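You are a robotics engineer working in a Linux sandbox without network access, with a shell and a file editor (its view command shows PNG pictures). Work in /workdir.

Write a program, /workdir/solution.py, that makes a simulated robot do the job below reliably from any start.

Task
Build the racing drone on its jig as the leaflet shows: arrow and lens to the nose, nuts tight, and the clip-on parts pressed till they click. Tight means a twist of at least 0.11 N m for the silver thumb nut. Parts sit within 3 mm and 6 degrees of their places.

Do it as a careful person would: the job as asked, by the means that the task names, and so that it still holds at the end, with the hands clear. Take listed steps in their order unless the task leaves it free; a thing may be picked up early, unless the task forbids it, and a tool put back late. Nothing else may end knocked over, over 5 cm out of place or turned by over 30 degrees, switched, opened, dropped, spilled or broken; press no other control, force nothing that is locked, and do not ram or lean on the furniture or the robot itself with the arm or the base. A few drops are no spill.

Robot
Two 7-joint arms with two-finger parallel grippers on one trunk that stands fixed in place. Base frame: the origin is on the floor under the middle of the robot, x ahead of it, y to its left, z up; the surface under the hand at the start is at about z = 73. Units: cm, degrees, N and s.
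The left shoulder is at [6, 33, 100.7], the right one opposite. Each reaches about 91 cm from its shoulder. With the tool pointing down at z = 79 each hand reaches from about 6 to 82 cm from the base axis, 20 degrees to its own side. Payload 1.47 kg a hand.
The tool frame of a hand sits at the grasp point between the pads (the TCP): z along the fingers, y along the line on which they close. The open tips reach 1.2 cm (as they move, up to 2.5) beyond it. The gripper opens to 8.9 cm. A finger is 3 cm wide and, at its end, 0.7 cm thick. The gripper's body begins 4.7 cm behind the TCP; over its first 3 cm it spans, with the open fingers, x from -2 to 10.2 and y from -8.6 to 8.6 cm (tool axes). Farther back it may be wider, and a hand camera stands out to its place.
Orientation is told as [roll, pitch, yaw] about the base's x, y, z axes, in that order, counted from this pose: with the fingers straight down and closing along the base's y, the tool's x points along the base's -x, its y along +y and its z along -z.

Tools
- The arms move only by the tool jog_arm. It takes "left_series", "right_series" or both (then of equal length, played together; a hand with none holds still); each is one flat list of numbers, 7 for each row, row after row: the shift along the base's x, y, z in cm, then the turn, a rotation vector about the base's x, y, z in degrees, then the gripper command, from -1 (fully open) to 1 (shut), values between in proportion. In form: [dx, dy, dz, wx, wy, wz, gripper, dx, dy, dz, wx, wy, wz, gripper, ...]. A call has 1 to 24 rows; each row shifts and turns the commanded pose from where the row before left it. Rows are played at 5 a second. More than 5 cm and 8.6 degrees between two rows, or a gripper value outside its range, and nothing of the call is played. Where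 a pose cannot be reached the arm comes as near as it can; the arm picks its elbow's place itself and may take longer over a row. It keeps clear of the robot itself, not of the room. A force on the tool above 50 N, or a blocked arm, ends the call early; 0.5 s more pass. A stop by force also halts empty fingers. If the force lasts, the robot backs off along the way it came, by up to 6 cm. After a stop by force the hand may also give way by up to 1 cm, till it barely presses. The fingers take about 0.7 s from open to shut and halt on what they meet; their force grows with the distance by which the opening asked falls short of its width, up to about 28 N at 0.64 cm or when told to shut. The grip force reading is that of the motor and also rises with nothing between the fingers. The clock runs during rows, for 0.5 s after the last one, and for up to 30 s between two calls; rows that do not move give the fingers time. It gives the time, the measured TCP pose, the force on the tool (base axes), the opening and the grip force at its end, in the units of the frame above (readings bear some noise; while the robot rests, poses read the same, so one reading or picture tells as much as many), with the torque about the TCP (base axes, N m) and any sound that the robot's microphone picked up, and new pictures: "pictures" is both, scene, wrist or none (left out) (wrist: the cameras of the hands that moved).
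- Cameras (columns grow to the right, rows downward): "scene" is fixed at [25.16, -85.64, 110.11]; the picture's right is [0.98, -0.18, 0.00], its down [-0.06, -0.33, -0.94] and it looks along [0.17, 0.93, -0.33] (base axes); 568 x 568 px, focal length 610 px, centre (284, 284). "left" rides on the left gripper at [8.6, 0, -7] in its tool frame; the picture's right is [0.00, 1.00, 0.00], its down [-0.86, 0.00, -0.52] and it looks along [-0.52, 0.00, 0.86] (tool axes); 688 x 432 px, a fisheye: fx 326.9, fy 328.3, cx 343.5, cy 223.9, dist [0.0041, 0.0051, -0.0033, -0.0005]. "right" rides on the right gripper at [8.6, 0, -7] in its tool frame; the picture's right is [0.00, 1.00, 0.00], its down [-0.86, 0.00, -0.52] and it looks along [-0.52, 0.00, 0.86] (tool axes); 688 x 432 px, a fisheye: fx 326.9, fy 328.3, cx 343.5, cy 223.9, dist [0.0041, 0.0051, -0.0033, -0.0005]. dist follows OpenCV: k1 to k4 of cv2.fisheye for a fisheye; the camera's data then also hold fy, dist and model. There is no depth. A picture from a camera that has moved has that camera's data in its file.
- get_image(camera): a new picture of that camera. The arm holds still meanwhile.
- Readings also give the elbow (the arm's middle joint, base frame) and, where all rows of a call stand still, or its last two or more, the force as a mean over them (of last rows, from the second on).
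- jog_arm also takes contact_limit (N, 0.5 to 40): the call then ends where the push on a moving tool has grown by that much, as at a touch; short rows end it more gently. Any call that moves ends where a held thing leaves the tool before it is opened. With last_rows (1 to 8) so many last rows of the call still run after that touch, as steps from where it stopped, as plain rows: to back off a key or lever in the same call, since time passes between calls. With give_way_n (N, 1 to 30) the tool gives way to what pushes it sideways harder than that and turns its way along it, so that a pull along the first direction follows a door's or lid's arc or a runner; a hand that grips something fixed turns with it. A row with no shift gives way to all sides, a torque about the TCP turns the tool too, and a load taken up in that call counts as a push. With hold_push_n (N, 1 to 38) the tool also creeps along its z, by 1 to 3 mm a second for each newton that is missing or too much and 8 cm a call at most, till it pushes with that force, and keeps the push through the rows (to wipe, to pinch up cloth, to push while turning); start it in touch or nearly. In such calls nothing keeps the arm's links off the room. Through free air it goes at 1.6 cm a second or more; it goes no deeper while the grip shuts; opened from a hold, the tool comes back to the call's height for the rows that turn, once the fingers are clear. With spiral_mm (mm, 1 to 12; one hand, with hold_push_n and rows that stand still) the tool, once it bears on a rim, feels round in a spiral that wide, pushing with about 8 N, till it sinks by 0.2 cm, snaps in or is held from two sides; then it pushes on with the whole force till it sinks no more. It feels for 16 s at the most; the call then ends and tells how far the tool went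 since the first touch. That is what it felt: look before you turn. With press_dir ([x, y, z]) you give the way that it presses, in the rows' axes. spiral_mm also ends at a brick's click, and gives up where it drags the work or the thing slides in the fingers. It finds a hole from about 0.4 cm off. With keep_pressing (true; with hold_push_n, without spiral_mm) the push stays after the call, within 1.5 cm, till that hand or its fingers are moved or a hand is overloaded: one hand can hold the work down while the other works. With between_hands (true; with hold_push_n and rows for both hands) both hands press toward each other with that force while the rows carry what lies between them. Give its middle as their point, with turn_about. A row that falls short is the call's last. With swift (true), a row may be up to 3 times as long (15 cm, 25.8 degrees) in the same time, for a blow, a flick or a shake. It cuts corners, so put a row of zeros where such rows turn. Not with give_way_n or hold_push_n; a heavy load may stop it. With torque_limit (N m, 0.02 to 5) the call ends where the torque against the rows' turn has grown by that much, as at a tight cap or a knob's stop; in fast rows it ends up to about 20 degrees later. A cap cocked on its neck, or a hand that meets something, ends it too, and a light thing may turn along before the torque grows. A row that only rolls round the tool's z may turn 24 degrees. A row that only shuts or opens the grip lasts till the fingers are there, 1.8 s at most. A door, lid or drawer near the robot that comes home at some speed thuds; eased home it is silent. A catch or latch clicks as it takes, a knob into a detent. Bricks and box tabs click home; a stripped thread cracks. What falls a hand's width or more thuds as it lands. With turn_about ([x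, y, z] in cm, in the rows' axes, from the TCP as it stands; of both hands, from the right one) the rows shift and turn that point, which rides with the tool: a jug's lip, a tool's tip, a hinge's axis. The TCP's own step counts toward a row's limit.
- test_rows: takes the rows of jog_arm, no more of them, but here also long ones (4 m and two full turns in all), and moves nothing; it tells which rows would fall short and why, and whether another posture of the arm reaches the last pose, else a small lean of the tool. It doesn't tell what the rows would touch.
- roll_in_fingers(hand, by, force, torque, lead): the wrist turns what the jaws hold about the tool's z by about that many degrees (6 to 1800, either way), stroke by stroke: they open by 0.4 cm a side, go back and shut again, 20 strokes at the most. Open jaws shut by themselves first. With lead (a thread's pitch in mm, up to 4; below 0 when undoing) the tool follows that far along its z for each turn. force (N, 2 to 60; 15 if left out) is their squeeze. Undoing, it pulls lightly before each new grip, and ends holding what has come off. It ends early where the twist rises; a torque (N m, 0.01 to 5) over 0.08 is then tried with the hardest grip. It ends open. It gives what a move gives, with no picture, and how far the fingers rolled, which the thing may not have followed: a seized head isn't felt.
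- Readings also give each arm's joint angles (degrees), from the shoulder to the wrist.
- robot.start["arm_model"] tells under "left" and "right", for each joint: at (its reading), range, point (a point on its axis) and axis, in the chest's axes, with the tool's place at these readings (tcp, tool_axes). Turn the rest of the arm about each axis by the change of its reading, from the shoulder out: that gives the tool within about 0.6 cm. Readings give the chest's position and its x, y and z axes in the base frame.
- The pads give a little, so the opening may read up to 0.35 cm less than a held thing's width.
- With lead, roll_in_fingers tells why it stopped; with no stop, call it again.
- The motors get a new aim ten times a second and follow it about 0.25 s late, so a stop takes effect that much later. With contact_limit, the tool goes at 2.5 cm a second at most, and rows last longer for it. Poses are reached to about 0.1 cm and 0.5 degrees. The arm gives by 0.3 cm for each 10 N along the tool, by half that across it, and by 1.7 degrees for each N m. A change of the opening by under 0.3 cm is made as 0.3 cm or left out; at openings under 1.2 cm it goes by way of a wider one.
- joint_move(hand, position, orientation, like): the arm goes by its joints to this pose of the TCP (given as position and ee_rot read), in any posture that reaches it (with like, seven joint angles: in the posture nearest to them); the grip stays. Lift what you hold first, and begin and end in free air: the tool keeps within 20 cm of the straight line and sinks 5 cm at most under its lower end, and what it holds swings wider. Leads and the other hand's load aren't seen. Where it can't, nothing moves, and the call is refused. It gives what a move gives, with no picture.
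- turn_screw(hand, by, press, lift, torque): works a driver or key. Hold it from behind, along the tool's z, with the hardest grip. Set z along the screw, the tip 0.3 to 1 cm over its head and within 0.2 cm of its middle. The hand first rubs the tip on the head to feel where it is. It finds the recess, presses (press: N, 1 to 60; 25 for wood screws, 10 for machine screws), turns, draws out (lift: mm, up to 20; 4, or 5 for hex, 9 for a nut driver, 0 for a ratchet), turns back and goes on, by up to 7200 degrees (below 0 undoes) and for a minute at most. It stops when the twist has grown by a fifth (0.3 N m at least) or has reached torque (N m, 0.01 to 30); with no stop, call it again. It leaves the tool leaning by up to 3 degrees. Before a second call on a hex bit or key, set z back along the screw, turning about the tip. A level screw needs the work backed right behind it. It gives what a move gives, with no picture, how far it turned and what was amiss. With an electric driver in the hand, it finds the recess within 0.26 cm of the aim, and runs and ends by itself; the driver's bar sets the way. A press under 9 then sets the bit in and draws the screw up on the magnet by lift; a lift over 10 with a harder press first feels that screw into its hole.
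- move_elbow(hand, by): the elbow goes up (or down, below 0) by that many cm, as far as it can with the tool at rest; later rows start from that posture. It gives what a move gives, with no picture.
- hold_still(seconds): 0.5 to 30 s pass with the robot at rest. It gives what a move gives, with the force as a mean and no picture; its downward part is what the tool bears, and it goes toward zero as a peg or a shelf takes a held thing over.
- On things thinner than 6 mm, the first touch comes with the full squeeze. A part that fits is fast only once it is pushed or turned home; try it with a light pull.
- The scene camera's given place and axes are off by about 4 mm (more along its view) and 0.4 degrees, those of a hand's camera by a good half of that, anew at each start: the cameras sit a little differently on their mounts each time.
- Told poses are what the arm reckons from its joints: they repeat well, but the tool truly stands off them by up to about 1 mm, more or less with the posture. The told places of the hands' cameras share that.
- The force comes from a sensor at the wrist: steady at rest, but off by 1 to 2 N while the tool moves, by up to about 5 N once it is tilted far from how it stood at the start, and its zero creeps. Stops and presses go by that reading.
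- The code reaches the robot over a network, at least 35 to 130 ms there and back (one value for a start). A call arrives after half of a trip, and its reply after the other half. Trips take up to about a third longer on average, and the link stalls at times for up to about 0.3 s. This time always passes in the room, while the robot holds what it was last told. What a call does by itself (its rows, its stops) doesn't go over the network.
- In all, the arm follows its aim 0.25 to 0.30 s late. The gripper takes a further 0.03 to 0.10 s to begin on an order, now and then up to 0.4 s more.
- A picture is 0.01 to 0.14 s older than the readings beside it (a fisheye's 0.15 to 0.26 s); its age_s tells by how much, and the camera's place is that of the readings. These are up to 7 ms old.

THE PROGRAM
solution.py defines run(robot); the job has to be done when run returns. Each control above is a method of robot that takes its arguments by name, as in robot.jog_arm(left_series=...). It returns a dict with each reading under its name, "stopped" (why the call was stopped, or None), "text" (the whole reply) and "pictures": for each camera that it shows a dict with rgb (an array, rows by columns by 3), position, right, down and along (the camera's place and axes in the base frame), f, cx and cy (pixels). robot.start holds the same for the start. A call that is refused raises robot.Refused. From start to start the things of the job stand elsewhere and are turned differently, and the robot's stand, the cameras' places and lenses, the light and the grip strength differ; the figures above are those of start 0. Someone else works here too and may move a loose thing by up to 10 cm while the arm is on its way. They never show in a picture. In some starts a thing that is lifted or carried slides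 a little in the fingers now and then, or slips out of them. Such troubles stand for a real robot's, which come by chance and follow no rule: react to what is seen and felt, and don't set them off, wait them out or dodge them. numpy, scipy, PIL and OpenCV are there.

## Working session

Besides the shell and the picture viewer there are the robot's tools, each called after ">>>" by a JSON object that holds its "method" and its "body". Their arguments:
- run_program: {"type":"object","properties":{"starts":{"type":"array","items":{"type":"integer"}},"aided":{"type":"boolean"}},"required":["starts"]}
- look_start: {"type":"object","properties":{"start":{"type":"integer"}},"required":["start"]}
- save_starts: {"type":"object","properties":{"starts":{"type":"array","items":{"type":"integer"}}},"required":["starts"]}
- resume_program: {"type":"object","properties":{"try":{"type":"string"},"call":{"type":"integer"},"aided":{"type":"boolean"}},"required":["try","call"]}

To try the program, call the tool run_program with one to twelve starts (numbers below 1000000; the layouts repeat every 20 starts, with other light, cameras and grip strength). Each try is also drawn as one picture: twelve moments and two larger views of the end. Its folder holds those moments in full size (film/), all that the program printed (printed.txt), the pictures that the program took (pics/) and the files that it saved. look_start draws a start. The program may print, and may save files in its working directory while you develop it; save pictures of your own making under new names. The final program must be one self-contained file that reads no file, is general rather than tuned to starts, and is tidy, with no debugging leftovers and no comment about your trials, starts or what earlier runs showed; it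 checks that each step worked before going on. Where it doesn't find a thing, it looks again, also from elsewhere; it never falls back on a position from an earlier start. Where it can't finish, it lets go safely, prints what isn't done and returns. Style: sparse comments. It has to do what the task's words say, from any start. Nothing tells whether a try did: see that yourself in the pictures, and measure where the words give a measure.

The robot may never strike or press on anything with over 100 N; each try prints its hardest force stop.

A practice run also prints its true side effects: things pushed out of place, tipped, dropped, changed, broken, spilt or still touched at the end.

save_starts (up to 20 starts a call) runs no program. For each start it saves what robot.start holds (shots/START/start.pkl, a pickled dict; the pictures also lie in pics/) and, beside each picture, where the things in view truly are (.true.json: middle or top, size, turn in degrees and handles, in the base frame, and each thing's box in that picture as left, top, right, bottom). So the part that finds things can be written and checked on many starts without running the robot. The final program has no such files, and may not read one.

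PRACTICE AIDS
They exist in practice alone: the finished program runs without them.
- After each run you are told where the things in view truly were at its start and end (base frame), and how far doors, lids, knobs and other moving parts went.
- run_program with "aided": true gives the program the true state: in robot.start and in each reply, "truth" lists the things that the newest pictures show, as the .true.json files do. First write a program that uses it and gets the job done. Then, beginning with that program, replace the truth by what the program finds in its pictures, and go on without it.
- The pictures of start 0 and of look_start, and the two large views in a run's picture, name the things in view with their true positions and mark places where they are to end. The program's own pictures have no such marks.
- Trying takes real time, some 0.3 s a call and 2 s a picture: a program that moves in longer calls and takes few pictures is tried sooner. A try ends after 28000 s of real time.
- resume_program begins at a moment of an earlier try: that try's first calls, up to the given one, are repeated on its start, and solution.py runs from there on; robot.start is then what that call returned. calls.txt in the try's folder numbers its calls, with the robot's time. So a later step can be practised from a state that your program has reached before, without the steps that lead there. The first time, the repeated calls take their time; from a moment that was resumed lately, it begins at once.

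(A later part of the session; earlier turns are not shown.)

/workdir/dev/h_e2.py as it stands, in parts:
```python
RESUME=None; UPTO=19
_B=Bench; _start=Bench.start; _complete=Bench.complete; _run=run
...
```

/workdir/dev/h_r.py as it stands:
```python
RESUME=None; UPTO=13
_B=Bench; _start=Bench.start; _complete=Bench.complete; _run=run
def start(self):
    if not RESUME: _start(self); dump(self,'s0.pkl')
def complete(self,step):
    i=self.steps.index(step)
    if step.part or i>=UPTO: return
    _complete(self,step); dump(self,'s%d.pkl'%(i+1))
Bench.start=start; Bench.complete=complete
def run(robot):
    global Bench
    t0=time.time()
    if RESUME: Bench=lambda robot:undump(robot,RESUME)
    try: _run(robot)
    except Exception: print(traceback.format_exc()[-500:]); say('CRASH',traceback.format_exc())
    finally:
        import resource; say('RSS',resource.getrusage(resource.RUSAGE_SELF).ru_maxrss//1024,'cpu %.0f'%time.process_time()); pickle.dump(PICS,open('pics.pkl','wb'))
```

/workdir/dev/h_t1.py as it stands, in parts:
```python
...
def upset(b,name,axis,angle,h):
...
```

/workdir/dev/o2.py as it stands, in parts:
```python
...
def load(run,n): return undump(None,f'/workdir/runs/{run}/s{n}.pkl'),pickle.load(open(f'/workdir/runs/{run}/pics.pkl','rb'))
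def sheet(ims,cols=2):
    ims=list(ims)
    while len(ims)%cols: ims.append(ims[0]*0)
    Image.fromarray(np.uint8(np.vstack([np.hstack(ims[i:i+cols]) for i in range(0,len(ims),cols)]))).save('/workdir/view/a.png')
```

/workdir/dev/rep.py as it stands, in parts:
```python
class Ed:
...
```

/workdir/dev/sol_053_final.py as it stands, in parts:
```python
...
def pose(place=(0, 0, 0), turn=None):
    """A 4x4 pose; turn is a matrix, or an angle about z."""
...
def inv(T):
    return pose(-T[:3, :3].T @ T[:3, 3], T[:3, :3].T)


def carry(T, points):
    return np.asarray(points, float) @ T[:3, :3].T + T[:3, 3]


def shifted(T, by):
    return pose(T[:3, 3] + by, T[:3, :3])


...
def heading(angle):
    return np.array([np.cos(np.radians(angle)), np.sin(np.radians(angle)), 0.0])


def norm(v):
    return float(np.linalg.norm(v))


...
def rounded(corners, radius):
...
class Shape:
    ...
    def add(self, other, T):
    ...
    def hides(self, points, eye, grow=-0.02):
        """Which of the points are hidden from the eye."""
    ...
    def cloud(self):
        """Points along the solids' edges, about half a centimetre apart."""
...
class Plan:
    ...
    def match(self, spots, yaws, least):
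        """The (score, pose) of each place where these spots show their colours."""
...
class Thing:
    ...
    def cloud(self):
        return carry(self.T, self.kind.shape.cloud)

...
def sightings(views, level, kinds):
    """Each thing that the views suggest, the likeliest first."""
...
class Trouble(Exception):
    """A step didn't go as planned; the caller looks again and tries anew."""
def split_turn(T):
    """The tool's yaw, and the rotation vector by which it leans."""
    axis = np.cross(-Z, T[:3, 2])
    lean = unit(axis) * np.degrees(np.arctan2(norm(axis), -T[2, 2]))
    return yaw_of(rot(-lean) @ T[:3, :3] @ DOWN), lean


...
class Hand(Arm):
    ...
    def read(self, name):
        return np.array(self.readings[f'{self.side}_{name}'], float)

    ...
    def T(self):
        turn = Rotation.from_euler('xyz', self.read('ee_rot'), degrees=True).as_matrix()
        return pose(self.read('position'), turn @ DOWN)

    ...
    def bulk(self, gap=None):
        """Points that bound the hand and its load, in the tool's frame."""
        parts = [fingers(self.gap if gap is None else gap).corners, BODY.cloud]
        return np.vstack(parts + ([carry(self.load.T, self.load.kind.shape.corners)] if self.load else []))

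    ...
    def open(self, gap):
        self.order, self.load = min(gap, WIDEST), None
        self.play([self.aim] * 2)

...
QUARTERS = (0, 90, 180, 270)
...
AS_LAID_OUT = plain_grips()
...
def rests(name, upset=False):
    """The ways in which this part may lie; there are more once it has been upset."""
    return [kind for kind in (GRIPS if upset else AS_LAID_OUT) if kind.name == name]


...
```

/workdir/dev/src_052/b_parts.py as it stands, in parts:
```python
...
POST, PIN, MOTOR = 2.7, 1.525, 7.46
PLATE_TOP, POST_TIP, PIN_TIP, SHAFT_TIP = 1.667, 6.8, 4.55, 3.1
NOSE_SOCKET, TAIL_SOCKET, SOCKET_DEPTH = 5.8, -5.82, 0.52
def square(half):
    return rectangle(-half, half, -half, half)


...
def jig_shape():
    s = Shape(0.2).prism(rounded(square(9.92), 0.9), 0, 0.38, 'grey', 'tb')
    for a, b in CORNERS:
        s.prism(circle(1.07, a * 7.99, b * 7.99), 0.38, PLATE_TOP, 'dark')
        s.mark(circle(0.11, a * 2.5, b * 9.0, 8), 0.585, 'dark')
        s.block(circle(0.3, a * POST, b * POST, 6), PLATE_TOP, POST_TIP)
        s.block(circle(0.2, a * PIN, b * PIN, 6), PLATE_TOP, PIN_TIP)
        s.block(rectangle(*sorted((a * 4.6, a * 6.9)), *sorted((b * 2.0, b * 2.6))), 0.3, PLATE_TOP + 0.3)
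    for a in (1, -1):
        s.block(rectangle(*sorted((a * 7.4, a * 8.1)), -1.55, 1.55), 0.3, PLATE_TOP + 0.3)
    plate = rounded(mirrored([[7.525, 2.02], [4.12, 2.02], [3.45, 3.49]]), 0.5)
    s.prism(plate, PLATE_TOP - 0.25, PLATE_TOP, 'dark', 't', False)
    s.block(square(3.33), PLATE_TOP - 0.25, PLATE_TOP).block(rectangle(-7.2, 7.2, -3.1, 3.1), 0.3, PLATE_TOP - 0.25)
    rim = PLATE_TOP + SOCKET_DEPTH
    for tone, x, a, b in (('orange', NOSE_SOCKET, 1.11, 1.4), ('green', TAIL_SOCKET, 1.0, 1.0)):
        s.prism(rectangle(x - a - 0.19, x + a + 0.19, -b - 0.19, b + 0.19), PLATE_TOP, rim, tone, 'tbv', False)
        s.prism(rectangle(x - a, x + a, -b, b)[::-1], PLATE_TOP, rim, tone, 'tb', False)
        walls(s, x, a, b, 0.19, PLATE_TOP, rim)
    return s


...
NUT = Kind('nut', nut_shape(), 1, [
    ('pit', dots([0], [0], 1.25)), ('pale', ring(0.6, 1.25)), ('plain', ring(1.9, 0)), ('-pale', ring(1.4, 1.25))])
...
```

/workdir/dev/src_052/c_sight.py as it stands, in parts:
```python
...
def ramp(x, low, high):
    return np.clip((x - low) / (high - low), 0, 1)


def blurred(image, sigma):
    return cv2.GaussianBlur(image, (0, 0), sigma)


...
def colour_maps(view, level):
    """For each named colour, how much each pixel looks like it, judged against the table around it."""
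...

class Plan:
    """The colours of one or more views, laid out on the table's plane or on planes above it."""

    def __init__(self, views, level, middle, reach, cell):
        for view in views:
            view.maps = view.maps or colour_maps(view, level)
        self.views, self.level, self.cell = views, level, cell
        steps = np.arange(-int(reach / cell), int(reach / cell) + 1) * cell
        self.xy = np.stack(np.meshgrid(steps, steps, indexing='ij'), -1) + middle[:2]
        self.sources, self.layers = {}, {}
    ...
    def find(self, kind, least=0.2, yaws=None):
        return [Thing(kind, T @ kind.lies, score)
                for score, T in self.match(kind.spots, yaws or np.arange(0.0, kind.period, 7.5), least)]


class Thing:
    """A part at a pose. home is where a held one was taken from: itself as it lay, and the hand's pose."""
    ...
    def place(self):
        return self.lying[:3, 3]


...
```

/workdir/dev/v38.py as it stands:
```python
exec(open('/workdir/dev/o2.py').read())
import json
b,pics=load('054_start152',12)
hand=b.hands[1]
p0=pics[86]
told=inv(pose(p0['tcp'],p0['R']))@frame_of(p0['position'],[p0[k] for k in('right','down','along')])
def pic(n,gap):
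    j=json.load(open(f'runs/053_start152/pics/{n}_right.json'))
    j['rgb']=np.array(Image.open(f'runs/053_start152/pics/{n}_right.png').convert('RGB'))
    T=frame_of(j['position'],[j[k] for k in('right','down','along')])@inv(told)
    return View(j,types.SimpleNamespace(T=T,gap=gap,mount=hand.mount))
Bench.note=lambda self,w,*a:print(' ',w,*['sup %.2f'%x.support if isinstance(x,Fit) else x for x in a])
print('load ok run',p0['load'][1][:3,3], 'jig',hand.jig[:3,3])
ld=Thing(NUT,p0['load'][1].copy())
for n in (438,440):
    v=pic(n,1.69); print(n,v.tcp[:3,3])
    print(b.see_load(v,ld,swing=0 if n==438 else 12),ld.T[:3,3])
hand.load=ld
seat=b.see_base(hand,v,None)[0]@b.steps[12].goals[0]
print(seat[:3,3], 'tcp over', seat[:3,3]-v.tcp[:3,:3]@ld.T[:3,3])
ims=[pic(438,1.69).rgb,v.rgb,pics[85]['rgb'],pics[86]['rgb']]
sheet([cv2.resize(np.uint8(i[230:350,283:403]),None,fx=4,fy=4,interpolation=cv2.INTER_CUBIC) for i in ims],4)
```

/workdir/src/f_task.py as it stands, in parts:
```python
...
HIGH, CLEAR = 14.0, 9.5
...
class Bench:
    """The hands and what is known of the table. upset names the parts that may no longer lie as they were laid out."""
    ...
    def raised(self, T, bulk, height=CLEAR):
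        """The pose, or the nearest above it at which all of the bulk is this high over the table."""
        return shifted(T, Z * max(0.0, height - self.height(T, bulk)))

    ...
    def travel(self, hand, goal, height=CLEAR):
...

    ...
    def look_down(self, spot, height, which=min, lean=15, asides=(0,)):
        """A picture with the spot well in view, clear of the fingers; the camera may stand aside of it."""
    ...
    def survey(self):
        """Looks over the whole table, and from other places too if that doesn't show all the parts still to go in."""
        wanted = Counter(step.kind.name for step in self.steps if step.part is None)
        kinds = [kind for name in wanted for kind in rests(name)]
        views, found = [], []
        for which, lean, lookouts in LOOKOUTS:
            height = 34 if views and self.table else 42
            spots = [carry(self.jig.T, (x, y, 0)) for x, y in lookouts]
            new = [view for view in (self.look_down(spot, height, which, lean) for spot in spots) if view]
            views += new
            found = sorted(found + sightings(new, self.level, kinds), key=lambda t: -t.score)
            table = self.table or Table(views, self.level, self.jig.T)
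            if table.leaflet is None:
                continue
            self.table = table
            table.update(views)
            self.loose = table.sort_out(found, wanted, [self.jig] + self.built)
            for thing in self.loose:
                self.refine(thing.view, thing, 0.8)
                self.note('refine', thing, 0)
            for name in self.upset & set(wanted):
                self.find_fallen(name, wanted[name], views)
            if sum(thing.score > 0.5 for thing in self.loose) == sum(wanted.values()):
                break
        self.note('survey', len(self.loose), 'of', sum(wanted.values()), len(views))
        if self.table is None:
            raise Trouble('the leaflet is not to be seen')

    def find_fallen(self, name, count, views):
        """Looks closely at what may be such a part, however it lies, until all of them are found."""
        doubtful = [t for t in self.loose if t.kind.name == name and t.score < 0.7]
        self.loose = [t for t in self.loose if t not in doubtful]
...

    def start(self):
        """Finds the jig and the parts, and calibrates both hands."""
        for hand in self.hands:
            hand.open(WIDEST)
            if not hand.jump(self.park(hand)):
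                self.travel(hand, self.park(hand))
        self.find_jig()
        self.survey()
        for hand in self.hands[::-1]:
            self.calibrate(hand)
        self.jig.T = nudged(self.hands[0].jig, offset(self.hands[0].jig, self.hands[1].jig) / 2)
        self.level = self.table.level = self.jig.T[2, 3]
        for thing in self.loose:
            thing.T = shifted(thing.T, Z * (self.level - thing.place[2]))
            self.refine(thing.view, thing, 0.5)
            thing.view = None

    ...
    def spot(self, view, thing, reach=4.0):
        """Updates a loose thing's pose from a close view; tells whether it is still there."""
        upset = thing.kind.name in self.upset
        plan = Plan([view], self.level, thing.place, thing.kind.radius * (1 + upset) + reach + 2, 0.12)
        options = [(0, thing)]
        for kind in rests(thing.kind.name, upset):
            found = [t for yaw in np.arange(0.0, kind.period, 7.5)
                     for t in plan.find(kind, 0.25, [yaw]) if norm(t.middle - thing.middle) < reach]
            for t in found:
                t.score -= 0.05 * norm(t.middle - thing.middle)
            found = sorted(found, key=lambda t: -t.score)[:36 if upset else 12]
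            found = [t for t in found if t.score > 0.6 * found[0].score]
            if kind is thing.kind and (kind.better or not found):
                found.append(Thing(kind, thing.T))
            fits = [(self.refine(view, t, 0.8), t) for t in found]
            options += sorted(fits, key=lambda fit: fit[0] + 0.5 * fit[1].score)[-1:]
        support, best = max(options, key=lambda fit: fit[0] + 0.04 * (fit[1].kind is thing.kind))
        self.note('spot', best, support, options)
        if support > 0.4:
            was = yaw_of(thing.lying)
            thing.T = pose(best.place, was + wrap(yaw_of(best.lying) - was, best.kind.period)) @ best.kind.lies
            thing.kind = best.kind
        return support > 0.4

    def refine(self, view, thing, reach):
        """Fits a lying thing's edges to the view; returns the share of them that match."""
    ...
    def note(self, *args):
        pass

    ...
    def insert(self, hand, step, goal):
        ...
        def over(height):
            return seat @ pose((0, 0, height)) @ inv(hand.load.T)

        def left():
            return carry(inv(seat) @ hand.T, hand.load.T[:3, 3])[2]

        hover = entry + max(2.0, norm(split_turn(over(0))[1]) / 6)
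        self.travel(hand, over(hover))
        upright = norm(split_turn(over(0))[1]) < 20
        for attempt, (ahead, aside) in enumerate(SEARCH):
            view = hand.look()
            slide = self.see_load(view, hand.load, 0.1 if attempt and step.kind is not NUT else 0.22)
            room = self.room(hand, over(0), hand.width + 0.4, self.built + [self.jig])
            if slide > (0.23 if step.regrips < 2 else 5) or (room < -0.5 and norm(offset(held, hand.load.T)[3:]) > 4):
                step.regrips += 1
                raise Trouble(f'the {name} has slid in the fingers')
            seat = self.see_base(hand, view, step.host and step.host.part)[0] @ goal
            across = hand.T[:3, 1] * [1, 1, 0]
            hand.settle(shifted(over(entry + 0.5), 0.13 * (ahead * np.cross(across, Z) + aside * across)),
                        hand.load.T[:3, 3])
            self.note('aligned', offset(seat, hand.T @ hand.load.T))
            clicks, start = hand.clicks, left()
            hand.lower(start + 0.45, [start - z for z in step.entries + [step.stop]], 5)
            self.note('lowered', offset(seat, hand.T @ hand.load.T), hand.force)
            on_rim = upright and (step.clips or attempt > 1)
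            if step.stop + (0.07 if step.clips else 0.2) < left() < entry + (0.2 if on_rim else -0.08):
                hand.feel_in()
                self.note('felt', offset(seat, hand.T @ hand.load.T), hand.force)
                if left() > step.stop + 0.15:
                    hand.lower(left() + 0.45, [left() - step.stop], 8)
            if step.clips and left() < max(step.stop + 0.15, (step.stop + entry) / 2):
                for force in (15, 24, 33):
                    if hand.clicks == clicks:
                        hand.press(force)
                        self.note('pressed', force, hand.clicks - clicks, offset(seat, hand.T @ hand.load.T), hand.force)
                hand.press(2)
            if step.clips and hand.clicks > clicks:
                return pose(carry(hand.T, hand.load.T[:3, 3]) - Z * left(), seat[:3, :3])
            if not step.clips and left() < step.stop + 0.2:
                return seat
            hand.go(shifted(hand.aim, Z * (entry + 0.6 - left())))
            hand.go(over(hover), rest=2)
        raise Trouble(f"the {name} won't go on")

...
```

```bash
cd /workdir; cat dev/rep.py; cat > /tmp/e1.py <<'E'
exec(open('/workdir/dev/rep.py').read())
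r=Ed('f_task.py')
r('''        def left():
            return carry(inv(seat) @ hand.T, hand.load.T[:3, 3])[2]
''','''        def miss():
            return carry(inv(seat) @ hand.T, hand.load.T[:3, 3])

        def left():
            return miss()[2]
''')
r('''        upright = norm(split_turn(over(0))[1]) < 20
''','''        upright = norm(split_turn(over(0))[1]) < 20
        leeway = 5 if step.regrips > 2 else 0.13 if step.kind is NUT else 0.23
''')
r('''if slide > (0.23 if step.regrips < 2 else 5) or (room''','''if slide > leeway or (room''')
r('''            if step.clips and left() < max(''','''            centred = norm(miss()[:2]) < 0.45
            if step.clips and centred and left() < max(''')
r('''if not step.clips and left() < step.stop + 0.2:''','''if not step.clips and centred and left() < step.stop + 0.2:''')
r('''        if self.table is None:
            raise Trouble('the leaflet is not to be seen')
''','''        if self.table is None:
            raise Trouble('the leaflet is not to be seen')
        for name in self.upset & set(wanted):
            if sum(t.kind.name == name for t in self.loose) < wanted[name]:
                self.find_on_jig(name)
''')
r('''    def start(self):
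''','''    def find_on_jig(self, name):
        """Looks for such a part on the jig's base, side by side."""
        kind = rests(name)[0]
        for angle in QUARTERS:
            thing = Thing(kind, pose(carry(self.jig.T, 7 * heading(angle) + BASE_TOP * Z)) @ kind.lies)
            view = self.look_down(thing.place, 22)
            if view and self.spot(view, thing, 8) and self.shows_on_jig(view, thing):
                self.loose.append(thing)
                return

    def shows_on_jig(self, view, thing):
        """Whether a thing that lay there would be on the jig's base, and in plain view."""
        inside = np.abs(carry(inv(self.jig.T), thing.middle)[:2]).max() < BASE_HALF
        return inside and not any(t.kind.shape.hides(carry(inv(t.T), [thing.middle]), carry(inv(t.T), view.eye))[0]
                                  for t in self.built + [self.jig])

    def start(self):
''')
r('''        upset = thing.kind.name in self.upset
        plan = Plan([view], self.level, thing.place, thing.kind.radius * (1 + upset) + reach + 2, 0.12)
''','''        upset, on_jig = thing.kind.name in self.upset, thing.place[2] > self.level + 0.7 * BASE_TOP
        if on_jig:
            view.maps = on_metal(colour_maps(view, self.level))
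        span = thing.kind.radius * (1 + upset) + reach + 2
        plan = Plan([view], self.level + BASE_TOP * on_jig, thing.place, span, 0.12)
''')
r('''            found = [t for yaw in np.arange(0.0, kind.period, 7.5)
                     for t in plan.find(kind, 0.25, [yaw]) if norm(t.middle - thing.middle) < reach]
''','''            found = [t for yaw in np.arange(0.0, kind.period, 7.5) for t in plan.find(kind, 0.25, [yaw])
                     if norm(t.middle - thing.middle) < reach and (not on_jig or self.shows_on_jig(view, t))]
''')
r=Ed('b_parts.py')
r('''PLATE_TOP, POST_TIP''','''BASE_HALF, BASE_TOP = 9.92, 0.38
PLATE_TOP, POST_TIP''')
r('''rounded(square(9.92), 0.9), 0, 0.38,''','''rounded(square(BASE_HALF), 0.9), 0, BASE_TOP,''')
r('''b * 7.99), 0.38, PLATE_TOP''','''b * 7.99), BASE_TOP, PLATE_TOP''')
r=Ed('c_sight.py')
r('''class Plan:
''','''def on_metal(maps):
    """The maps for a view of the jig's base, which then passes for table wherever it is even."""
    light, pale = np.float32(maps['level']), np.float32(maps['pale'])
    uneven = ramp(np.abs(light - blurred(light * pale, 15) / (blurred(pale, 15) + 1e-3)), 0.05, 0.12)
    return dict(maps, plain=np.maximum(maps['plain'], pale * (1 - uneven)), pale=pale * uneven)


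class Plan:
''')
E
python /tmp/e1.py; cat > dev/v41.py <<'E'
exec(open('/workdir/dev/v38.py').read().split("print('load ok")[0])
import time
b.upset.add('nut'); Bench.note=lambda *a:None
ims=[]
for n in (457,460,462):
    v=pic(n,8.88)
    for angle in QUARTERS:
        t0=time.time()
        th=Thing(NUT,pose(carry(b.jig.T,7*heading(angle)+BASE_TOP*Z)))
        ok=b.spot(v,th,8)
        print(n,angle,ok,ok and b.shows_on_jig(v,th),key(th.kind),th.place,'%.2f'%b.refine(v,th,0.3),'%.1f s'%(time.time()-t0))
    m=v.maps; ims.append(np.dstack([m['pale'],m['plain'],m['dark']]).astype(np.float32)*255)
sheet(ims[1:])
E
python dev/v41.py
```

```text
class Ed:
    def __init__(s,p): s.p='/workdir/src/'+p; s.s=open(s.p).read()
    def __call__(s,a,b):
        assert s.s.count(a)==1,(a,s.s.count(a)); s.s=s.s.replace(a,b); open(s.p,'w').write(s.s)Traceback (most recent call last):
  File "/tmp/e1.py", line 60, in <module>
    r('''PLATE_TOP, POST_TIP''','''BASE_HALF, BASE_TOP = 9.92, 0.38
    ~^^^^^^^^^^^^^^^^^^^^^^^^^^^^^^^^^^^^^^^^^^^^^^^^^^^^^^^^^^^^^^
    PLATE_TOP, POST_TIP''')
    ^^^^^^^^^^^^^^^^^^^^^^^
  File "<string>", line 4, in __call__
AssertionError: ('PLATE_TOP, POST_TIP', 2)
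Traceback (most recent call last):
  File "/workdir/dev/v41.py", line 9, in <module>
    th=Thing(NUT,pose(carry(b.jig.T,7*heading(angle)+BASE_TOP*Z)))
                                                     ^^^^^^^^
NameError: name 'BASE_TOP' is not defined. Did you mean: 'PLATE_TOP'?
```

```bash
cd /workdir; python - <<'E'
s=open('/tmp/e1.py').read()
s=s[:s.index("r=Ed('f_task.py')")]+s[s.index("r=Ed('b_parts.py')"):]
s=s.replace("r('''PLATE_TOP, POST_TIP''','''BASE_HALF, BASE_TOP = 9.92, 0.38\nPLATE_TOP, POST_TIP''')","r('''PLATE_TOP, POST_TIP, PIN_TIP''','''BASE_HALF, BASE_TOP = 9.92, 0.38\nPLATE_TOP, POST_TIP, PIN_TIP''')")
exec(s)
E
python dev/v41.py
```

```text
457 0 True False nut#2 [35.86  2.05 73.41] 0.65 5.0 s
457 90 True False nut#2 [42.91  0.15 73.41] 0.55 2.9 s
457 180 True True nut [52.14  7.49 73.41] 0.85 4.7 s
457 270 True True nut#2 [41.59  7.68 73.41] 0.52 3.3 s
460 0 True False nut#3 [34.5   9.59 73.41] 0.62 5.0 s
460 90 True False nut#1 [46.84 -4.97 73.41] 0.57 2.3 s
460 180 True True nut [51.89  7.22 73.41] 0.77 4.9 s
460 270 True False nut#1 [36.14 10.43 73.41] 0.59 2.3 s
462 0 True False nut#2 [36.13 -3.81 73.41] 0.57 3.1 s
462 90 True False nut#1 [51.22 -4.31 73.41] 0.58 2.5 s
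462 180 True True nut [51.83  7.57 73.41] 0.87 5.1 s
462 270 True False nut#2 [36.24  9.89 73.41] 0.50 2.3 s
```

```bash
cd /workdir; python - <<'E'
exec(open('/workdir/dev/rep.py').read())
r=Ed('f_task.py')
r('''        """Looks for such a part on the jig's base, side by side."""
        kind = rests(name)[0]
''','''        """Looks for such a part on each side of the jig's base."""
        kind, found = rests(name)[0], []
''')
r('''            if view and self.spot(view, thing, 8) and self.shows_on_jig(view, thing):
                self.loose.append(thing)
                return
''','''            if view and self.spot(view, thing, 8) and thing.score > 0.65 and self.shows_on_jig(view, thing):
                found.append(thing)
        self.loose += sorted(found, key=lambda t: -t.score)[:1]
''')
r('''            thing.kind = best.kind
''','''            thing.kind, thing.score = best.kind, support
''')
r('''        self.loose += sorted(found, key=lambda t: -t.score)[:1]
''','''        self.loose += sorted(found, key=lambda t: -t.score)[:1]
        self.note('onjig', [(t.kind.name, t.score, t.place) for t in found])
''')
E
cat > dev/h_t9.py <<'E'
DROPS={12:[(0,6.5)]}
_insert=Bench.insert
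def insert(self,hand,step,goal):
    todo=DROPS.get(self.steps.index(step))
    if todo:
        xy=todo.pop(0); name=step.kind.name
        T=shifted(hand.aim,(carry(self.jig.T,[*xy,0])-carry(hand.aim@hand.load.T,hand.load.kind.shape.cloud.mean(0)))*[1,1,0])
        self.travel(hand,self.raised(T,hand.bulk(),CLEAR)); hand.open(hand.gap+1.0)
        raise Trouble(f'test: the {name} slipped')
    return _insert(self,hand,step,goal)
Bench.insert=insert
E
sed "s#RESUME=None; UPTO=19#RESUME='/workdir/runs/054_start152/s12.pkl'; UPTO=14#" dev/h_e2.py > dev/h_r.py; sed -i 's/^DROPS=.*/DROPS={12:[(0,6.5)],13:[(1,-6)]}/' dev/h_t9.py; python dev/build.py h_base.py h_t9.py h_r.py; sed -n 380,385p runs/054_start152/calls.txt; cat dev/build.py
```

```text
2130 lines
380 971.5 s jog_arm
381 973.0 s jog_arm
382 974.6 s jog_arm
383 974.7 s get_image
384 975.8 s jog_arm
385 977.9 s joint_move
import glob,sys
s=''.join(open(f).read() for f in sorted(glob.glob('/workdir/src/*.py')))
for h in sys.argv[1:]: s+='\n\n'+open('/workdir/dev/'+h).read()
compile(s,'solution.py','exec'); open('/workdir/solution.py','w').write(s); print(len(s.split('\n')),'lines')
```

>>> {"method": "resume_program", "body": {"try": "054_start152", "call": 383}}

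```text
start 152: the program ran to its end; ended at 3581 s after 1204 calls; force stops 0; side effects: none; picture: runs/056_start152/film.png
truly, at the start (base frame, cm): red motor arm middle [48.5, 31.0, 74.5], turned -1.0 degrees; blue motor arm middle [24.5, -20.2, 74.5], turned -101.0 degrees; red motor arm middle [29.5, 27.9, 74.5], turned -162.0 degrees; blue motor arm middle [40.6, -17.8, 74.5], turned 178.0 degrees; gold clamp plate middle [52.0, 22.1, 74.3], turned -85.0 degrees; green speed board middle [45.1, 53.6, 73.4], turned 160.0 degrees; purple flight board middle [27.9, 7.8, 73.4], turned 92.0 degrees; drone top deck middle [54.1, -44.8, 74.7], turned 67.0 degrees; orange camera pod middle [25.4, 16.8, 74.3], turned 75.0 degrees; green antenna mount middle [59.8, 1.4, 73.9], turned -150.0 degrees; silver thumb nut middle [49.2, -32.6, 73.6], turned 98.0 degrees; silver thumb nut middle [55.2, -0.7, 73.6], turned 89.0 degrees; silver thumb nut middle [51.2, -15.5, 73.6], turned -48.0 degrees; silver thumb nut middle [50.1, -7.9, 73.6], turned -98.0 degrees; yellow clip-in battery middle [58.5, 12.2, 74.6], turned 168.0 degrees; red quick-release propeller middle [37.7, 41.9, 73.8], turned -8.0 degrees
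truly, at the end (base frame, cm): red motor arm middle [38.4, 7.9, 76.3], turned 137.0 degrees; blue motor arm middle [48.3, 8.1, 76.2], turned 47.0 degrees; red motor arm middle [48.5, -1.9, 76.2], turned -45.0 degrees; blue motor arm middle [38.5, -2.0, 76.2], turned -134.0 degrees; gold clamp plate middle [43.5, 3.0, 75.4], turned -90.0 degrees; green speed board middle [43.5, 3.0, 76.0], turned 90.0 degrees; purple flight board middle [43.5, 3.0, 76.8], turned -90.0 degrees; drone top deck middle [43.5, 3.0, 77.3], turned 90.0 degrees; orange camera pod middle [37.2, 3.0, 76.1], turned -89.0 degrees; green antenna mount middle [49.3, 3.1, 77.7], turned 1.0 degrees; silver thumb nut middle [46.2, 5.7, 79.3], turned 94.0 degrees; silver thumb nut middle [42.5, 9.1, 74.0], turned -32.0 degrees; silver thumb nut middle [46.2, 0.3, 79.3], turned -132.0 degrees; yellow clip-in battery middle [58.5, 12.2, 74.6], turned 168.0 degrees; red quick-release propeller middle [37.7, 41.9, 73.8], turned -8.0 degrees; blue quick-release propeller middle [39.6, -40.6, 73.8], turned -103.0 degrees
test: the nut slipped
no nut is within reach
the fingers met something
the nut is no longer where it was
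no nut is within reach
the fingers met something
the fingers met something
no nut is within reach
no nut is within reach
the fingers met something
the nut is no longer where it was
test: the nut slipped
no nut is within reach
the nut could not be put in
Not done: nut, battery, blue propeller, red propeller, blue propeller, red propeller
```

```bash
cd /workdir; grep -E "^# (onjig|TROUBLE|step|survey|spot|fetch|STATE)" runs/056_start152/log.txt | cut -c1-170 | head -70
```

```text
# step nut right 0
# spot nut score 1.01 sup 0.76 [ 51.25 -15.37  73.03] -0.4
# TROUBLE test: the nut slipped
# spot nut#2 score 0.61 sup 0.65 [35.85 -6.31 73.03] -159.7 nut:0.45/0.21 1:0.57/0.65 2:0.65/0.61 3:0.55/0.62
# spot nut#2 score 0.71 sup 0.48 [58.    9.25 73.03] 163.1 1:0.38/0.71 2:0.48/0.71 3:0.24/1.00
# spot nut#1 score 0.16 sup 0.37 [ 75.97 -15.25  73.03] 79.3 nut:0.07/1.00 1:0.37/0.16 2:0.32/0.18 3:0.11/0.15
# spot nut#2 score 0.73 sup 0.50 [58.13  9.17 73.03] 162.6 1:0.23/1.00 2:0.50/0.73 3:0.31/0.73
# spot nut#1 score 0.56 sup 0.73 [35.06 12.09 73.03] -102.1 1:0.73/0.56 2:0.64/0.59 3:0.62/0.49
# spot nut#2 score 0.71 sup 0.60 [34.9  -6.23 73.03] -114.9 nut:0.42/0.22 1:0.40/1.00 2:0.60/0.71 3:0.45/0.65
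# spot nut#2 score 0.52 sup 0.69 [34.91 -5.22 73.03] 176.0 1:0.64/0.54 2:0.69/0.52 3:0.42/0.55
# spot nut#1 score 0.13 sup 0.41 [ 75.79 -15.12  73.03] 88.6 nut:0.00/1.00 1:0.41/0.13 2:0.34/0.15 3:0.12/0.10
# survey 7 of 7 22
# step nut right 0
# spot nut score 1.01 sup 0.98 [ 49.27 -32.59  73.03] -0.8 nut:0.98/1.01 1:0.77/1.00 2:0.55/1.00 3:0.76/0.98
# STATE s13.pkl call 497
# TROUBLE no nut is within reach
# spot nut#3 score 0.33 sup 0.59 [51.8  10.74 73.03] 0.1 nut:0.18/1.00 1:0.57/0.55 2:0.57/0.56 3:0.59/0.33
# spot nut#1 score 0.68 sup 0.61 [34.98 -5.64 73.03] 70.4 1:0.61/0.68 2:0.61/0.72 3:0.52/0.66
# spot nut#2 score 0.71 sup 0.48 [57.96  9.24 73.03] 162.2 1:0.42/0.70 2:0.48/0.71 3:0.26/1.00
# spot nut#2 score 0.19 sup 0.37 [ 75.82 -14.5   73.03] -112.5 nut:0.07/1.00 1:0.33/0.16 2:0.37/0.19 3:0.15/0.16
# spot nut#1 score 0.63 sup 0.64 [34.92 -5.56 73.03] 51.7 1:0.64/0.63 2:0.66/0.65 3:0.50/0.65
# spot nut#2 score 0.73 sup 0.53 [58.05  9.16 73.03] 161.3 1:0.43/0.72 2:0.53/0.73 3:0.30/1.00
# spot nut#3 score 0.59 sup 0.68 [35.12 12.27 73.03] -0.4 1:0.63/0.57 2:0.69/0.60 3:0.68/0.59
# spot nut#1 score 0.55 sup 0.64 [35.45 -6.25 73.03] -4.3 1:0.64/0.55 2:0.68/0.54 3:0.50/0.53
# spot nut#1 score 0.11 sup 0.40 [ 75.03 -15.08  73.03] 87.0 nut:0.04/1.00 1:0.40/0.11 2:0.35/0.15 3:0.12/0.10
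# spot nut#2 score 0.63 sup 0.44 [77.64 50.53 73.03] -47.4 1:0.25/1.00 2:0.44/0.63 3:0.31/0.56
# survey 6 of 6 22
# fetch nut left 20 [77.64 50.53 73.03] [52.58 33.6  73.03] True
# spot nut#2 score 0.60 sup 0.63 [78.48 49.86 73.03] 15.6 1:0.45/0.58 2:0.63/0.60 3:0.27/0.59
# fetch nut left 20 [78.48 49.86 73.03] [52.58 33.6  73.03] True
# spot nut#2 score 1.00 sup 0.54 [78.76 49.8  73.03] 14.7 1:0.39/0.58 2:0.54/1.00 3:0.34/0.55
# TROUBLE the fingers met something
# spot nut#2 score 0.20 sup 0.31 [ 73.46 -13.79  73.03] -105.0 nut:0.09/1.00 1:0.15/0.19 2:0.31/0.20 3:0.08/0.15
# spot nut#2 score 0.68 sup 0.68 [34.62 -5.71 73.03] 151.4 1:0.60/0.68 2:0.68/0.68 3:0.61/0.64
# spot nut#2 score 0.71 sup 0.48 [57.92  9.24 73.03] 163.5 1:0.44/0.69 2:0.48/0.71 3:0.29/1.00
# spot nut#2 score 0.14 sup 0.35 [ 75.9  -14.13  73.03] 90.0 nut:0.00/1.00 1:0.33/0.12 2:0.35/0.14 3:0.10/0.08
# spot nut#2 score 0.69 sup 0.60 [35.34 -6.37 73.03] -22.1 1:0.48/1.00 2:0.60/0.69 3:0.47/0.65
# spot nut#2 score 0.61 sup 0.63 [35.49 12.48 73.03] 15.6 1:0.64/0.58 2:0.63/0.61 3:0.62/0.48
# spot nut#2 score 0.72 sup 0.50 [58.04  9.31 73.03] 161.5 1:0.42/0.72 2:0.50/0.72 3:0.22/1.00
# spot nut#2 score 0.61 sup 0.50 [78.8  49.08 73.03] -141.5 1:0.19/1.00 2:0.50/0.61 3:0.24/0.48
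# survey 6 of 6 18
# fetch nut left 10 [78.8  49.08 73.03] [52.4  33.42 73.03] True
# spot nut#3 score 0.47 sup 0.37 [79.34 52.26 73.03] 0.2 1:0.33/0.57 2:0.29/1.00 3:0.37/0.47
# TROUBLE the nut is no longer where it was
# spot nut#2 score 0.20 sup 0.34 [ 73.92 -13.58  73.03] 97.5 nut:0.10/1.00 1:0.16/0.21 2:0.34/0.20 3:0.10/0.15
# spot nut#2 score 0.67 sup 0.75 [35.24 12.17 73.03] 10.0 1:0.64/0.67 2:0.75/0.67 3:0.57/0.63
# spot nut#2 score 0.66 sup 0.71 [35.23 -6.25 73.03] -16.7 1:0.64/0.64 2:0.71/0.66 3:0.51/0.66
# spot nut#1 score 0.13 sup 0.41 [ 75.8  -15.16  73.03] 87.3 nut:0.00/1.00 1:0.41/0.13 2:0.34/0.15 3:0.12/0.10
# survey 6 of 6 18
# TROUBLE no nut is within reach
# spot nut#2 score 0.53 sup 0.63 [34.9  -5.39 73.03] 177.4 nut:0.43/1.00 1:0.63/0.53 2:0.63/0.53 3:0.59/0.52
# spot nut#2 score 0.14 sup 0.36 [ 76.44 -14.12  73.03] 82.5 nut:0.04/1.00 1:0.35/0.13 2:0.36/0.14 3:0.10/0.10
# spot nut#2 score 0.81 sup 0.55 [ 40.51 -40.36  73.03] 178.7 nut:0.40/0.20 1:0.44/0.82 2:0.55/0.81 3:0.43/0.75
# spot nut#2 score 0.73 sup 0.53 [58.08  9.32 73.03] 162.4 1:0.27/1.00 2:0.53/0.73 3:0.29/0.72
# spot nut#2 score 0.58 sup 0.68 [35.34 12.4  73.03] 93.6 1:0.60/0.55 2:0.68/0.58 3:0.55/0.54
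# spot nut#1 score 0.56 sup 0.64 [35.38 -5.83 73.03] 69.8 1:0.64/0.56 2:0.63/0.53 3:0.41/0.53
# spot nut#2 score 0.12 sup 0.34 [ 76.2  -13.88  73.03] 67.5 nut:0.00/1.00 1:0.30/0.12 2:0.34/0.12 3:0.07/0.10
# spot nut#1 score 0.82 sup 0.48 [ 40.54 -40.62  73.03] -59.7 nut:0.38/0.24 1:0.48/0.82 2:0.49/0.83 3:0.39/0.76
# spot nut#2 score 0.71 sup 0.50 [58.16  9.53 73.03] 160.5 1:0.43/0.70 2:0.50/0.71 3:0.35/0.72
# spot nut#2 score 0.64 sup 0.42 [78.77 49.61 73.03] 28.1 1:0.28/1.00 2:0.42/0.64 3:0.27/0.56
# survey 6 of 6 22
# fetch nut left 32 [78.77 49.61 73.03] [52.58 33.6  73.03] True
# spot nut#2 score 1.00 sup 0.40 [79.04 49.44 73.03] 29.5 1:0.42/0.58 2:0.40/1.00 3:0.42/0.57
# TROUBLE the fingers met something
# spot nut#1 score 0.67 sup 0.61 [36.28 -6.14 73.03] 92.5 nut:0.44/0.23 1:0.61/0.67 2:0.63/0.70 3:0.48/0.65
# spot nut#2 score 0.69 sup 0.48 [58.3   9.3  73.03] -3.7 1:0.41/0.71 2:0.48/0.69 3:0.27/1.00
# spot nut#2 score 0.85 sup 0.32 [ 36.   -37.99  73.03] -120.0 1:0.18/0.87 2:0.32/0.85 3:0.12/1.00
# spot nut#1 score 0.14 sup 0.40 [ 75.2  -14.93  73.03] 82.9 nut:0.00/1.00 1:0.40/0.14 2:0.35/0.15 3:0.12/0.12
# spot nut#2 score 0.71 sup 0.50 [58.2   9.29 73.03] 163.6 1:0.46/0.74 2:0.50/0.71 3:0.21/0.71
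# spot nut#2 score 0.66 sup 0.65 [35.9  -6.35 73.03] -170.5 nut:0.54/0.22 1:0.45/1.00 2:0.65/0.66 3:0.56/0.65
```

```bash
cd /workdir; cat > dev/v42.py <<'E'
import re,glob,numpy as np,collections
D=collections.defaultdict(list); S=collections.defaultdict(list)
for f in sorted(glob.glob('runs/0[345]*/log.txt')):
    if int(f[5:8])<34: continue
    last=None; seen=[]
    for l in open(f):
        m=re.match(r'# spot (.*?)(#\d)? score (\S+) sup (\S+) \[(.*?)\] \S+(.*)',l)
        if m:
            last=m if m[6].strip() else None
            if last: seen.append(m)
        if l.startswith('# survey'): surveyed=list(seen); seen=[]
        if l.startswith('# grip gap') and last:
            n=last[1].replace('red ','').replace('blue ','')+('#' if last[2] else '')
            D[n].append(float(last[4])); p=np.array(last[5].split(),float)
            for s in surveyed:
                if s[1]==last[1] and np.linalg.norm(np.array(s[5].split(),float)-p)<1.0: S[n].append(float(s[4]))
            last=None; surveyed=[]
for n in sorted(D): print(n,len(D[n]),np.sort(D[n])[:12],'survey',np.sort(S[n])[:14])
E
python dev/v42.py
```

```text
antenna 32 [0.71 0.8  0.82 0.83 0.83 0.86 0.86 0.86 0.86 0.87 0.87 0.87] survey []
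antenna# 57 [0.71 0.75 0.76 0.77 0.8  0.8  0.8  0.81 0.81 0.82 0.82 0.82] survey []
arm 42 [0.6  0.66 0.69 0.72 0.74 0.74 0.74 0.75 0.76 0.76 0.76 0.76] survey [0.75 0.81 0.82 0.85]
battery 15 [0.78 0.95 0.99 1.   1.01 1.01 1.02 1.05 1.05 1.06 1.07 1.1 ] survey [1.08 1.11]
camera pod 2 [0.85 0.93] survey []
deck 15 [0.6  0.61 0.61 0.62 0.63 0.63 0.64 0.64 0.65 0.65 0.66 0.68] survey []
flight board 9 [0.69 0.69 0.69 0.7  0.73 0.73 0.74 0.74 0.76] survey []
nut 40 [0.68 0.76 0.77 0.77 0.83 0.84 0.84 0.84 0.86 0.87 0.87 0.87] survey []
nut# 2 [0.74 0.89] survey [0.75]
propeller 21 [0.72 0.74 0.74 0.75 0.76 0.76 0.76 0.76 0.77 0.77 0.78 0.79] survey []
speed board 4 [0.68 0.72 0.77 0.78] survey []
```

```bash
cd /workdir; sed -i "s#runs/0\[345\]\*#runs/0[2345]*#; s/int(f\[5:8\])<34/int(f[5:8])<24/; s/for n in sorted(D): print(n,/for n in [n for n in sorted(D) if '#' in n or S[n]]: print(n,/; s/def_none//" dev/v42.py; sed -i 's/^D=collections/surveyed=[]; D=collections/' dev/v42.py; python dev/v42.py; ls runs | sed 's/_.*//' | uniq | tr '\n' ' '
```

```text
antenna# 57 [0.71 0.75 0.76 0.77 0.8  0.8  0.8  0.81 0.81 0.82 0.82 0.82] survey []
arm 47 [0.6  0.66 0.68 0.69 0.72 0.74 0.74 0.74 0.75 0.76 0.76 0.76] survey [0.75 0.81 0.82 0.85]
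battery 16 [0.78 0.95 0.99 1.   1.01 1.01 1.02 1.05 1.05 1.06 1.07 1.1 ] survey [1.08 1.11]
battery# 6 [0.45 0.61 0.64 0.75 0.77 0.84] survey [0.4  0.53 0.53 0.53 0.53 0.57 0.61]
deck# 12 [0.56 0.57 0.58 0.58 0.6  0.61 0.65 0.69 0.71 0.72 0.74 0.76] survey [0.29 0.55 0.58 0.67]
flight board# 8 [0.89 0.89 0.89 0.89 0.9  0.9  0.9  0.94] survey [0.85 0.89 0.9  0.91 0.94 0.95]
nut# 2 [0.74 0.89] survey [0.75]
propeller# 4 [0.85 0.87 0.89 0.9 ] survey []
speed board# 6 [0.74 0.75 0.81 0.82 0.83 0.84] survey []
```

```bash
cd /workdir; python - <<'E'
exec(open('/workdir/dev/rep.py').read())
r=Ed('f_task.py')
r('''        for name in self.upset & set(wanted):
            if sum(t.kind.name == name for t in self.loose) < wanted[name]:
                self.find_on_jig(name)
''','''        for name in self.upset & set(wanted):
            if self.lacks(name, wanted[name]):
                self.find_on_jig(name, wanted[name])

    def lacks(self, name, count):
        return sum(t.kind.name == name and t.score > SURE for t in self.loose) < count

    def admit(self, thing, count):
        """Adds a loose thing; of more than this many such parts, the least likely one goes."""
        self.loose.append(thing)
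        alike = [t for t in self.loose if t.kind.name == thing.kind.name]
        if len(alike) > count:
            self.loose.remove(min(alike, key=lambda t: t.score))
''')
r('''        missing = count - sum(t.kind.name == name for t in self.loose)
        kinds = [kind for kind in rests(name, True) if kind not in AS_LAID_OUT]
        found = doubtful + sightings(views, self.level, kinds) if missing else []
''','''        kinds = [kind for kind in rests(name, True) if kind not in AS_LAID_OUT]
        found = doubtful + sightings(views, self.level, kinds) if self.lacks(name, count) else []
''')
r('''            view = missing and self.look_down(thing.middle, 22, asides=(9, -9))
''','''            view = self.lacks(name, count) and self.look_down(thing.middle, 22, asides=(9, -9))
''')
r('''                self.loose.append(Thing(thing.kind, thing.T))
                missing -= 1
''','''                self.admit(thing, count)
''')
r('''    def find_on_jig(self, name):''','''    def find_on_jig(self, name, count):''')
r('''thing.score > 0.65 and self.shows_on_jig''','''thing.score > SURE and self.shows_on_jig''')
r('''        self.loose += sorted(found, key=lambda t: -t.score)[:1]
''','''        if found:
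            self.admit(max(found, key=lambda t: t.score), count)
''')
r('''HIGH, CLEAR = 14.0, 9.5
''','''HIGH, CLEAR = 14.0, 9.5
SURE = 0.65
''')
E
sed -i 's/^DROPS=.*/DROPS={12:[(0,6.5)]}/' dev/h_t9.py; python dev/build.py h_base.py h_t9.py h_r.py
```

```text
2140 lines
```

>>> {"method": "resume_program", "body": {"try": "054_start152", "call": 383}}

```text
start 152: the program ran to its end; ended at 1594 s after 167 calls; force stops 0; side effects: none; picture: runs/057_start152/film.png
truly, at the start (base frame, cm): red motor arm middle [48.5, 31.0, 74.5], turned -1.0 degrees; blue motor arm middle [24.5, -20.2, 74.5], turned -101.0 degrees; red motor arm middle [29.5, 27.9, 74.5], turned -162.0 degrees; blue motor arm middle [40.6, -17.8, 74.5], turned 178.0 degrees; gold clamp plate middle [52.0, 22.1, 74.3], turned -85.0 degrees; green speed board middle [45.1, 53.6, 73.4], turned 160.0 degrees; purple flight board middle [27.9, 7.8, 73.4], turned 92.0 degrees; drone top deck middle [54.1, -44.8, 74.7], turned 67.0 degrees; orange camera pod middle [25.4, 16.8, 74.3], turned 75.0 degrees; green antenna mount middle [59.8, 1.4, 73.9], turned -150.0 degrees; silver thumb nut middle [49.2, -32.6, 73.6], turned 98.0 degrees; silver thumb nut middle [55.2, -0.7, 73.6], turned 89.0 degrees; silver thumb nut middle [51.2, -15.5, 73.6], turned -48.0 degrees; silver thumb nut middle [50.1, -7.9, 73.6], turned -98.0 degrees; yellow clip-in battery middle [58.5, 12.2, 74.6], turned 168.0 degrees; red quick-release propeller middle [37.7, 41.9, 73.8], turned -8.0 degrees
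truly, at the end (base frame, cm): red motor arm middle [38.5, 7.9, 76.2], turned 137.0 degrees; blue motor arm middle [48.4, 8.1, 76.2], turned 47.0 degrees; red motor arm middle [48.5, -1.9, 76.2], turned -45.0 degrees; blue motor arm middle [38.6, -2.0, 76.2], turned -134.0 degrees; gold clamp plate middle [43.5, 3.0, 75.4], turned -90.0 degrees; green speed board middle [43.5, 3.0, 76.0], turned 90.0 degrees; purple flight board middle [43.5, 3.0, 76.8], turned -90.0 degrees; drone top deck middle [43.6, 3.0, 77.3], turned 90.0 degrees; orange camera pod middle [37.2, 3.0, 76.1], turned -89.0 degrees; green antenna mount middle [49.3, 3.1, 77.7], turned 1.0 degrees; silver thumb nut middle [40.8, 5.7, 79.3], turned 142.0 degrees; silver thumb nut middle [40.8, 0.3, 79.3], turned 55.0 degrees; silver thumb nut middle [46.2, 5.7, 79.3], turned -54.0 degrees; silver thumb nut middle [46.2, 0.3, 79.3], turned -132.0 degrees; yellow clip-in battery middle [58.5, 12.2, 74.6], turned 168.0 degrees; red quick-release propeller middle [37.7, 41.9, 73.8], turned -8.0 degrees
test: the nut slipped
Not done: battery, blue propeller, red propeller, blue propeller, red propeller
```

```bash
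cd /workdir; grep -E "^# (onjig|TROUBLE|step|survey|fetch|STATE|CRASH)" runs/057_start152/log.txt | cut -c1-200 | head -40
```

```text
# step nut right 0
# TROUBLE test: the nut slipped
# survey 7 of 7 22
# onjig [('nut', 0.981930034064871, array([43.42, -3.54, 73.41]))]
# step nut right 0
# STATE s13.pkl call 523
# step nut right 0
# STATE s14.pkl call 545
```

```bash
cd /workdir; sed -i 's/^DROPS=.*/DROPS={12:[(8.3,4.5),(-4,-7.5)],13:[(2,4.6),(-8.5,-4)]}/' dev/h_t9.py; python dev/build.py h_base.py h_t9.py h_r.py
```

```text
2140 lines
```

>>> {"method": "resume_program", "body": {"try": "054_start152", "call": 383}}

```text
start 152: the program ran to its end; ended at 4031 s after 1356 calls; force stops 0; side effects: none; picture: runs/058_start152/film.png
truly, at the start (base frame, cm): red motor arm middle [48.5, 31.0, 74.5], turned -1.0 degrees; blue motor arm middle [24.5, -20.2, 74.5], turned -101.0 degrees; red motor arm middle [29.5, 27.9, 74.5], turned -162.0 degrees; blue motor arm middle [40.6, -17.8, 74.5], turned 178.0 degrees; gold clamp plate middle [52.0, 22.1, 74.3], turned -85.0 degrees; green speed board middle [45.1, 53.6, 73.4], turned 160.0 degrees; purple flight board middle [27.9, 7.8, 73.4], turned 92.0 degrees; drone top deck middle [54.1, -44.8, 74.7], turned 67.0 degrees; orange camera pod middle [25.4, 16.8, 74.3], turned 75.0 degrees; green antenna mount middle [59.8, 1.4, 73.9], turned -150.0 degrees; silver thumb nut middle [49.2, -32.6, 73.6], turned 98.0 degrees; silver thumb nut middle [55.2, -0.7, 73.6], turned 89.0 degrees; silver thumb nut middle [51.2, -15.5, 73.6], turned -48.0 degrees; silver thumb nut middle [50.1, -7.9, 73.6], turned -98.0 degrees; yellow clip-in battery middle [58.5, 12.2, 74.6], turned 168.0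 degrees; red quick-release propeller middle [37.7, 41.9, 73.8], turned -8.0 degrees
truly, at the end (base frame, cm): red motor arm middle [38.5, 7.9, 76.2], turned 137.0 degrees; blue motor arm middle [48.4, 8.1, 76.2], turned 46.0 degrees; red motor arm middle [48.5, -2.0, 76.2], turned -45.0 degrees; blue motor arm middle [38.6, -2.0, 76.2], turned -134.0 degrees; gold clamp plate middle [43.5, 3.0, 75.4], turned -90.0 degrees; green speed board middle [43.5, 3.0, 76.0], turned 90.0 degrees; purple flight board middle [43.5, 3.0, 76.8], turned -90.0 degrees; drone top deck middle [43.5, 3.0, 77.3], turned 90.0 degrees; orange camera pod middle [37.2, 3.0, 76.1], turned -89.0 degrees; green antenna mount middle [49.3, 3.0, 77.7], turned 1.0 degrees; silver thumb nut middle [47.5, 10.5, 74.0], turned 87.0 degrees; silver thumb nut middle [40.8, 0.3, 79.3], turned 55.0 degrees; silver thumb nut middle [35.1, -1.6, 74.0], turned -21.0 degrees; silver thumb nut middle [46.2, 0.3, 79.3], turned -132.0 degrees; yellow clip-in battery middle [58.5, 12.2, 74.6], turned 168.0 degrees; red quick-release propeller middle [37.7, 41.9, 73.8], turned -8.0 degrees
test: the nut slipped
test: the nut slipped
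no nut is within reach
the fingers met something
the fingers met something
no nut is within reach
the fingers met something
no nut is within reach
no nut is within reach
no nut is within reach
the nut could not be put in
Not done: nut, nut, battery, blue propeller, red propeller, blue propeller, red propeller
```

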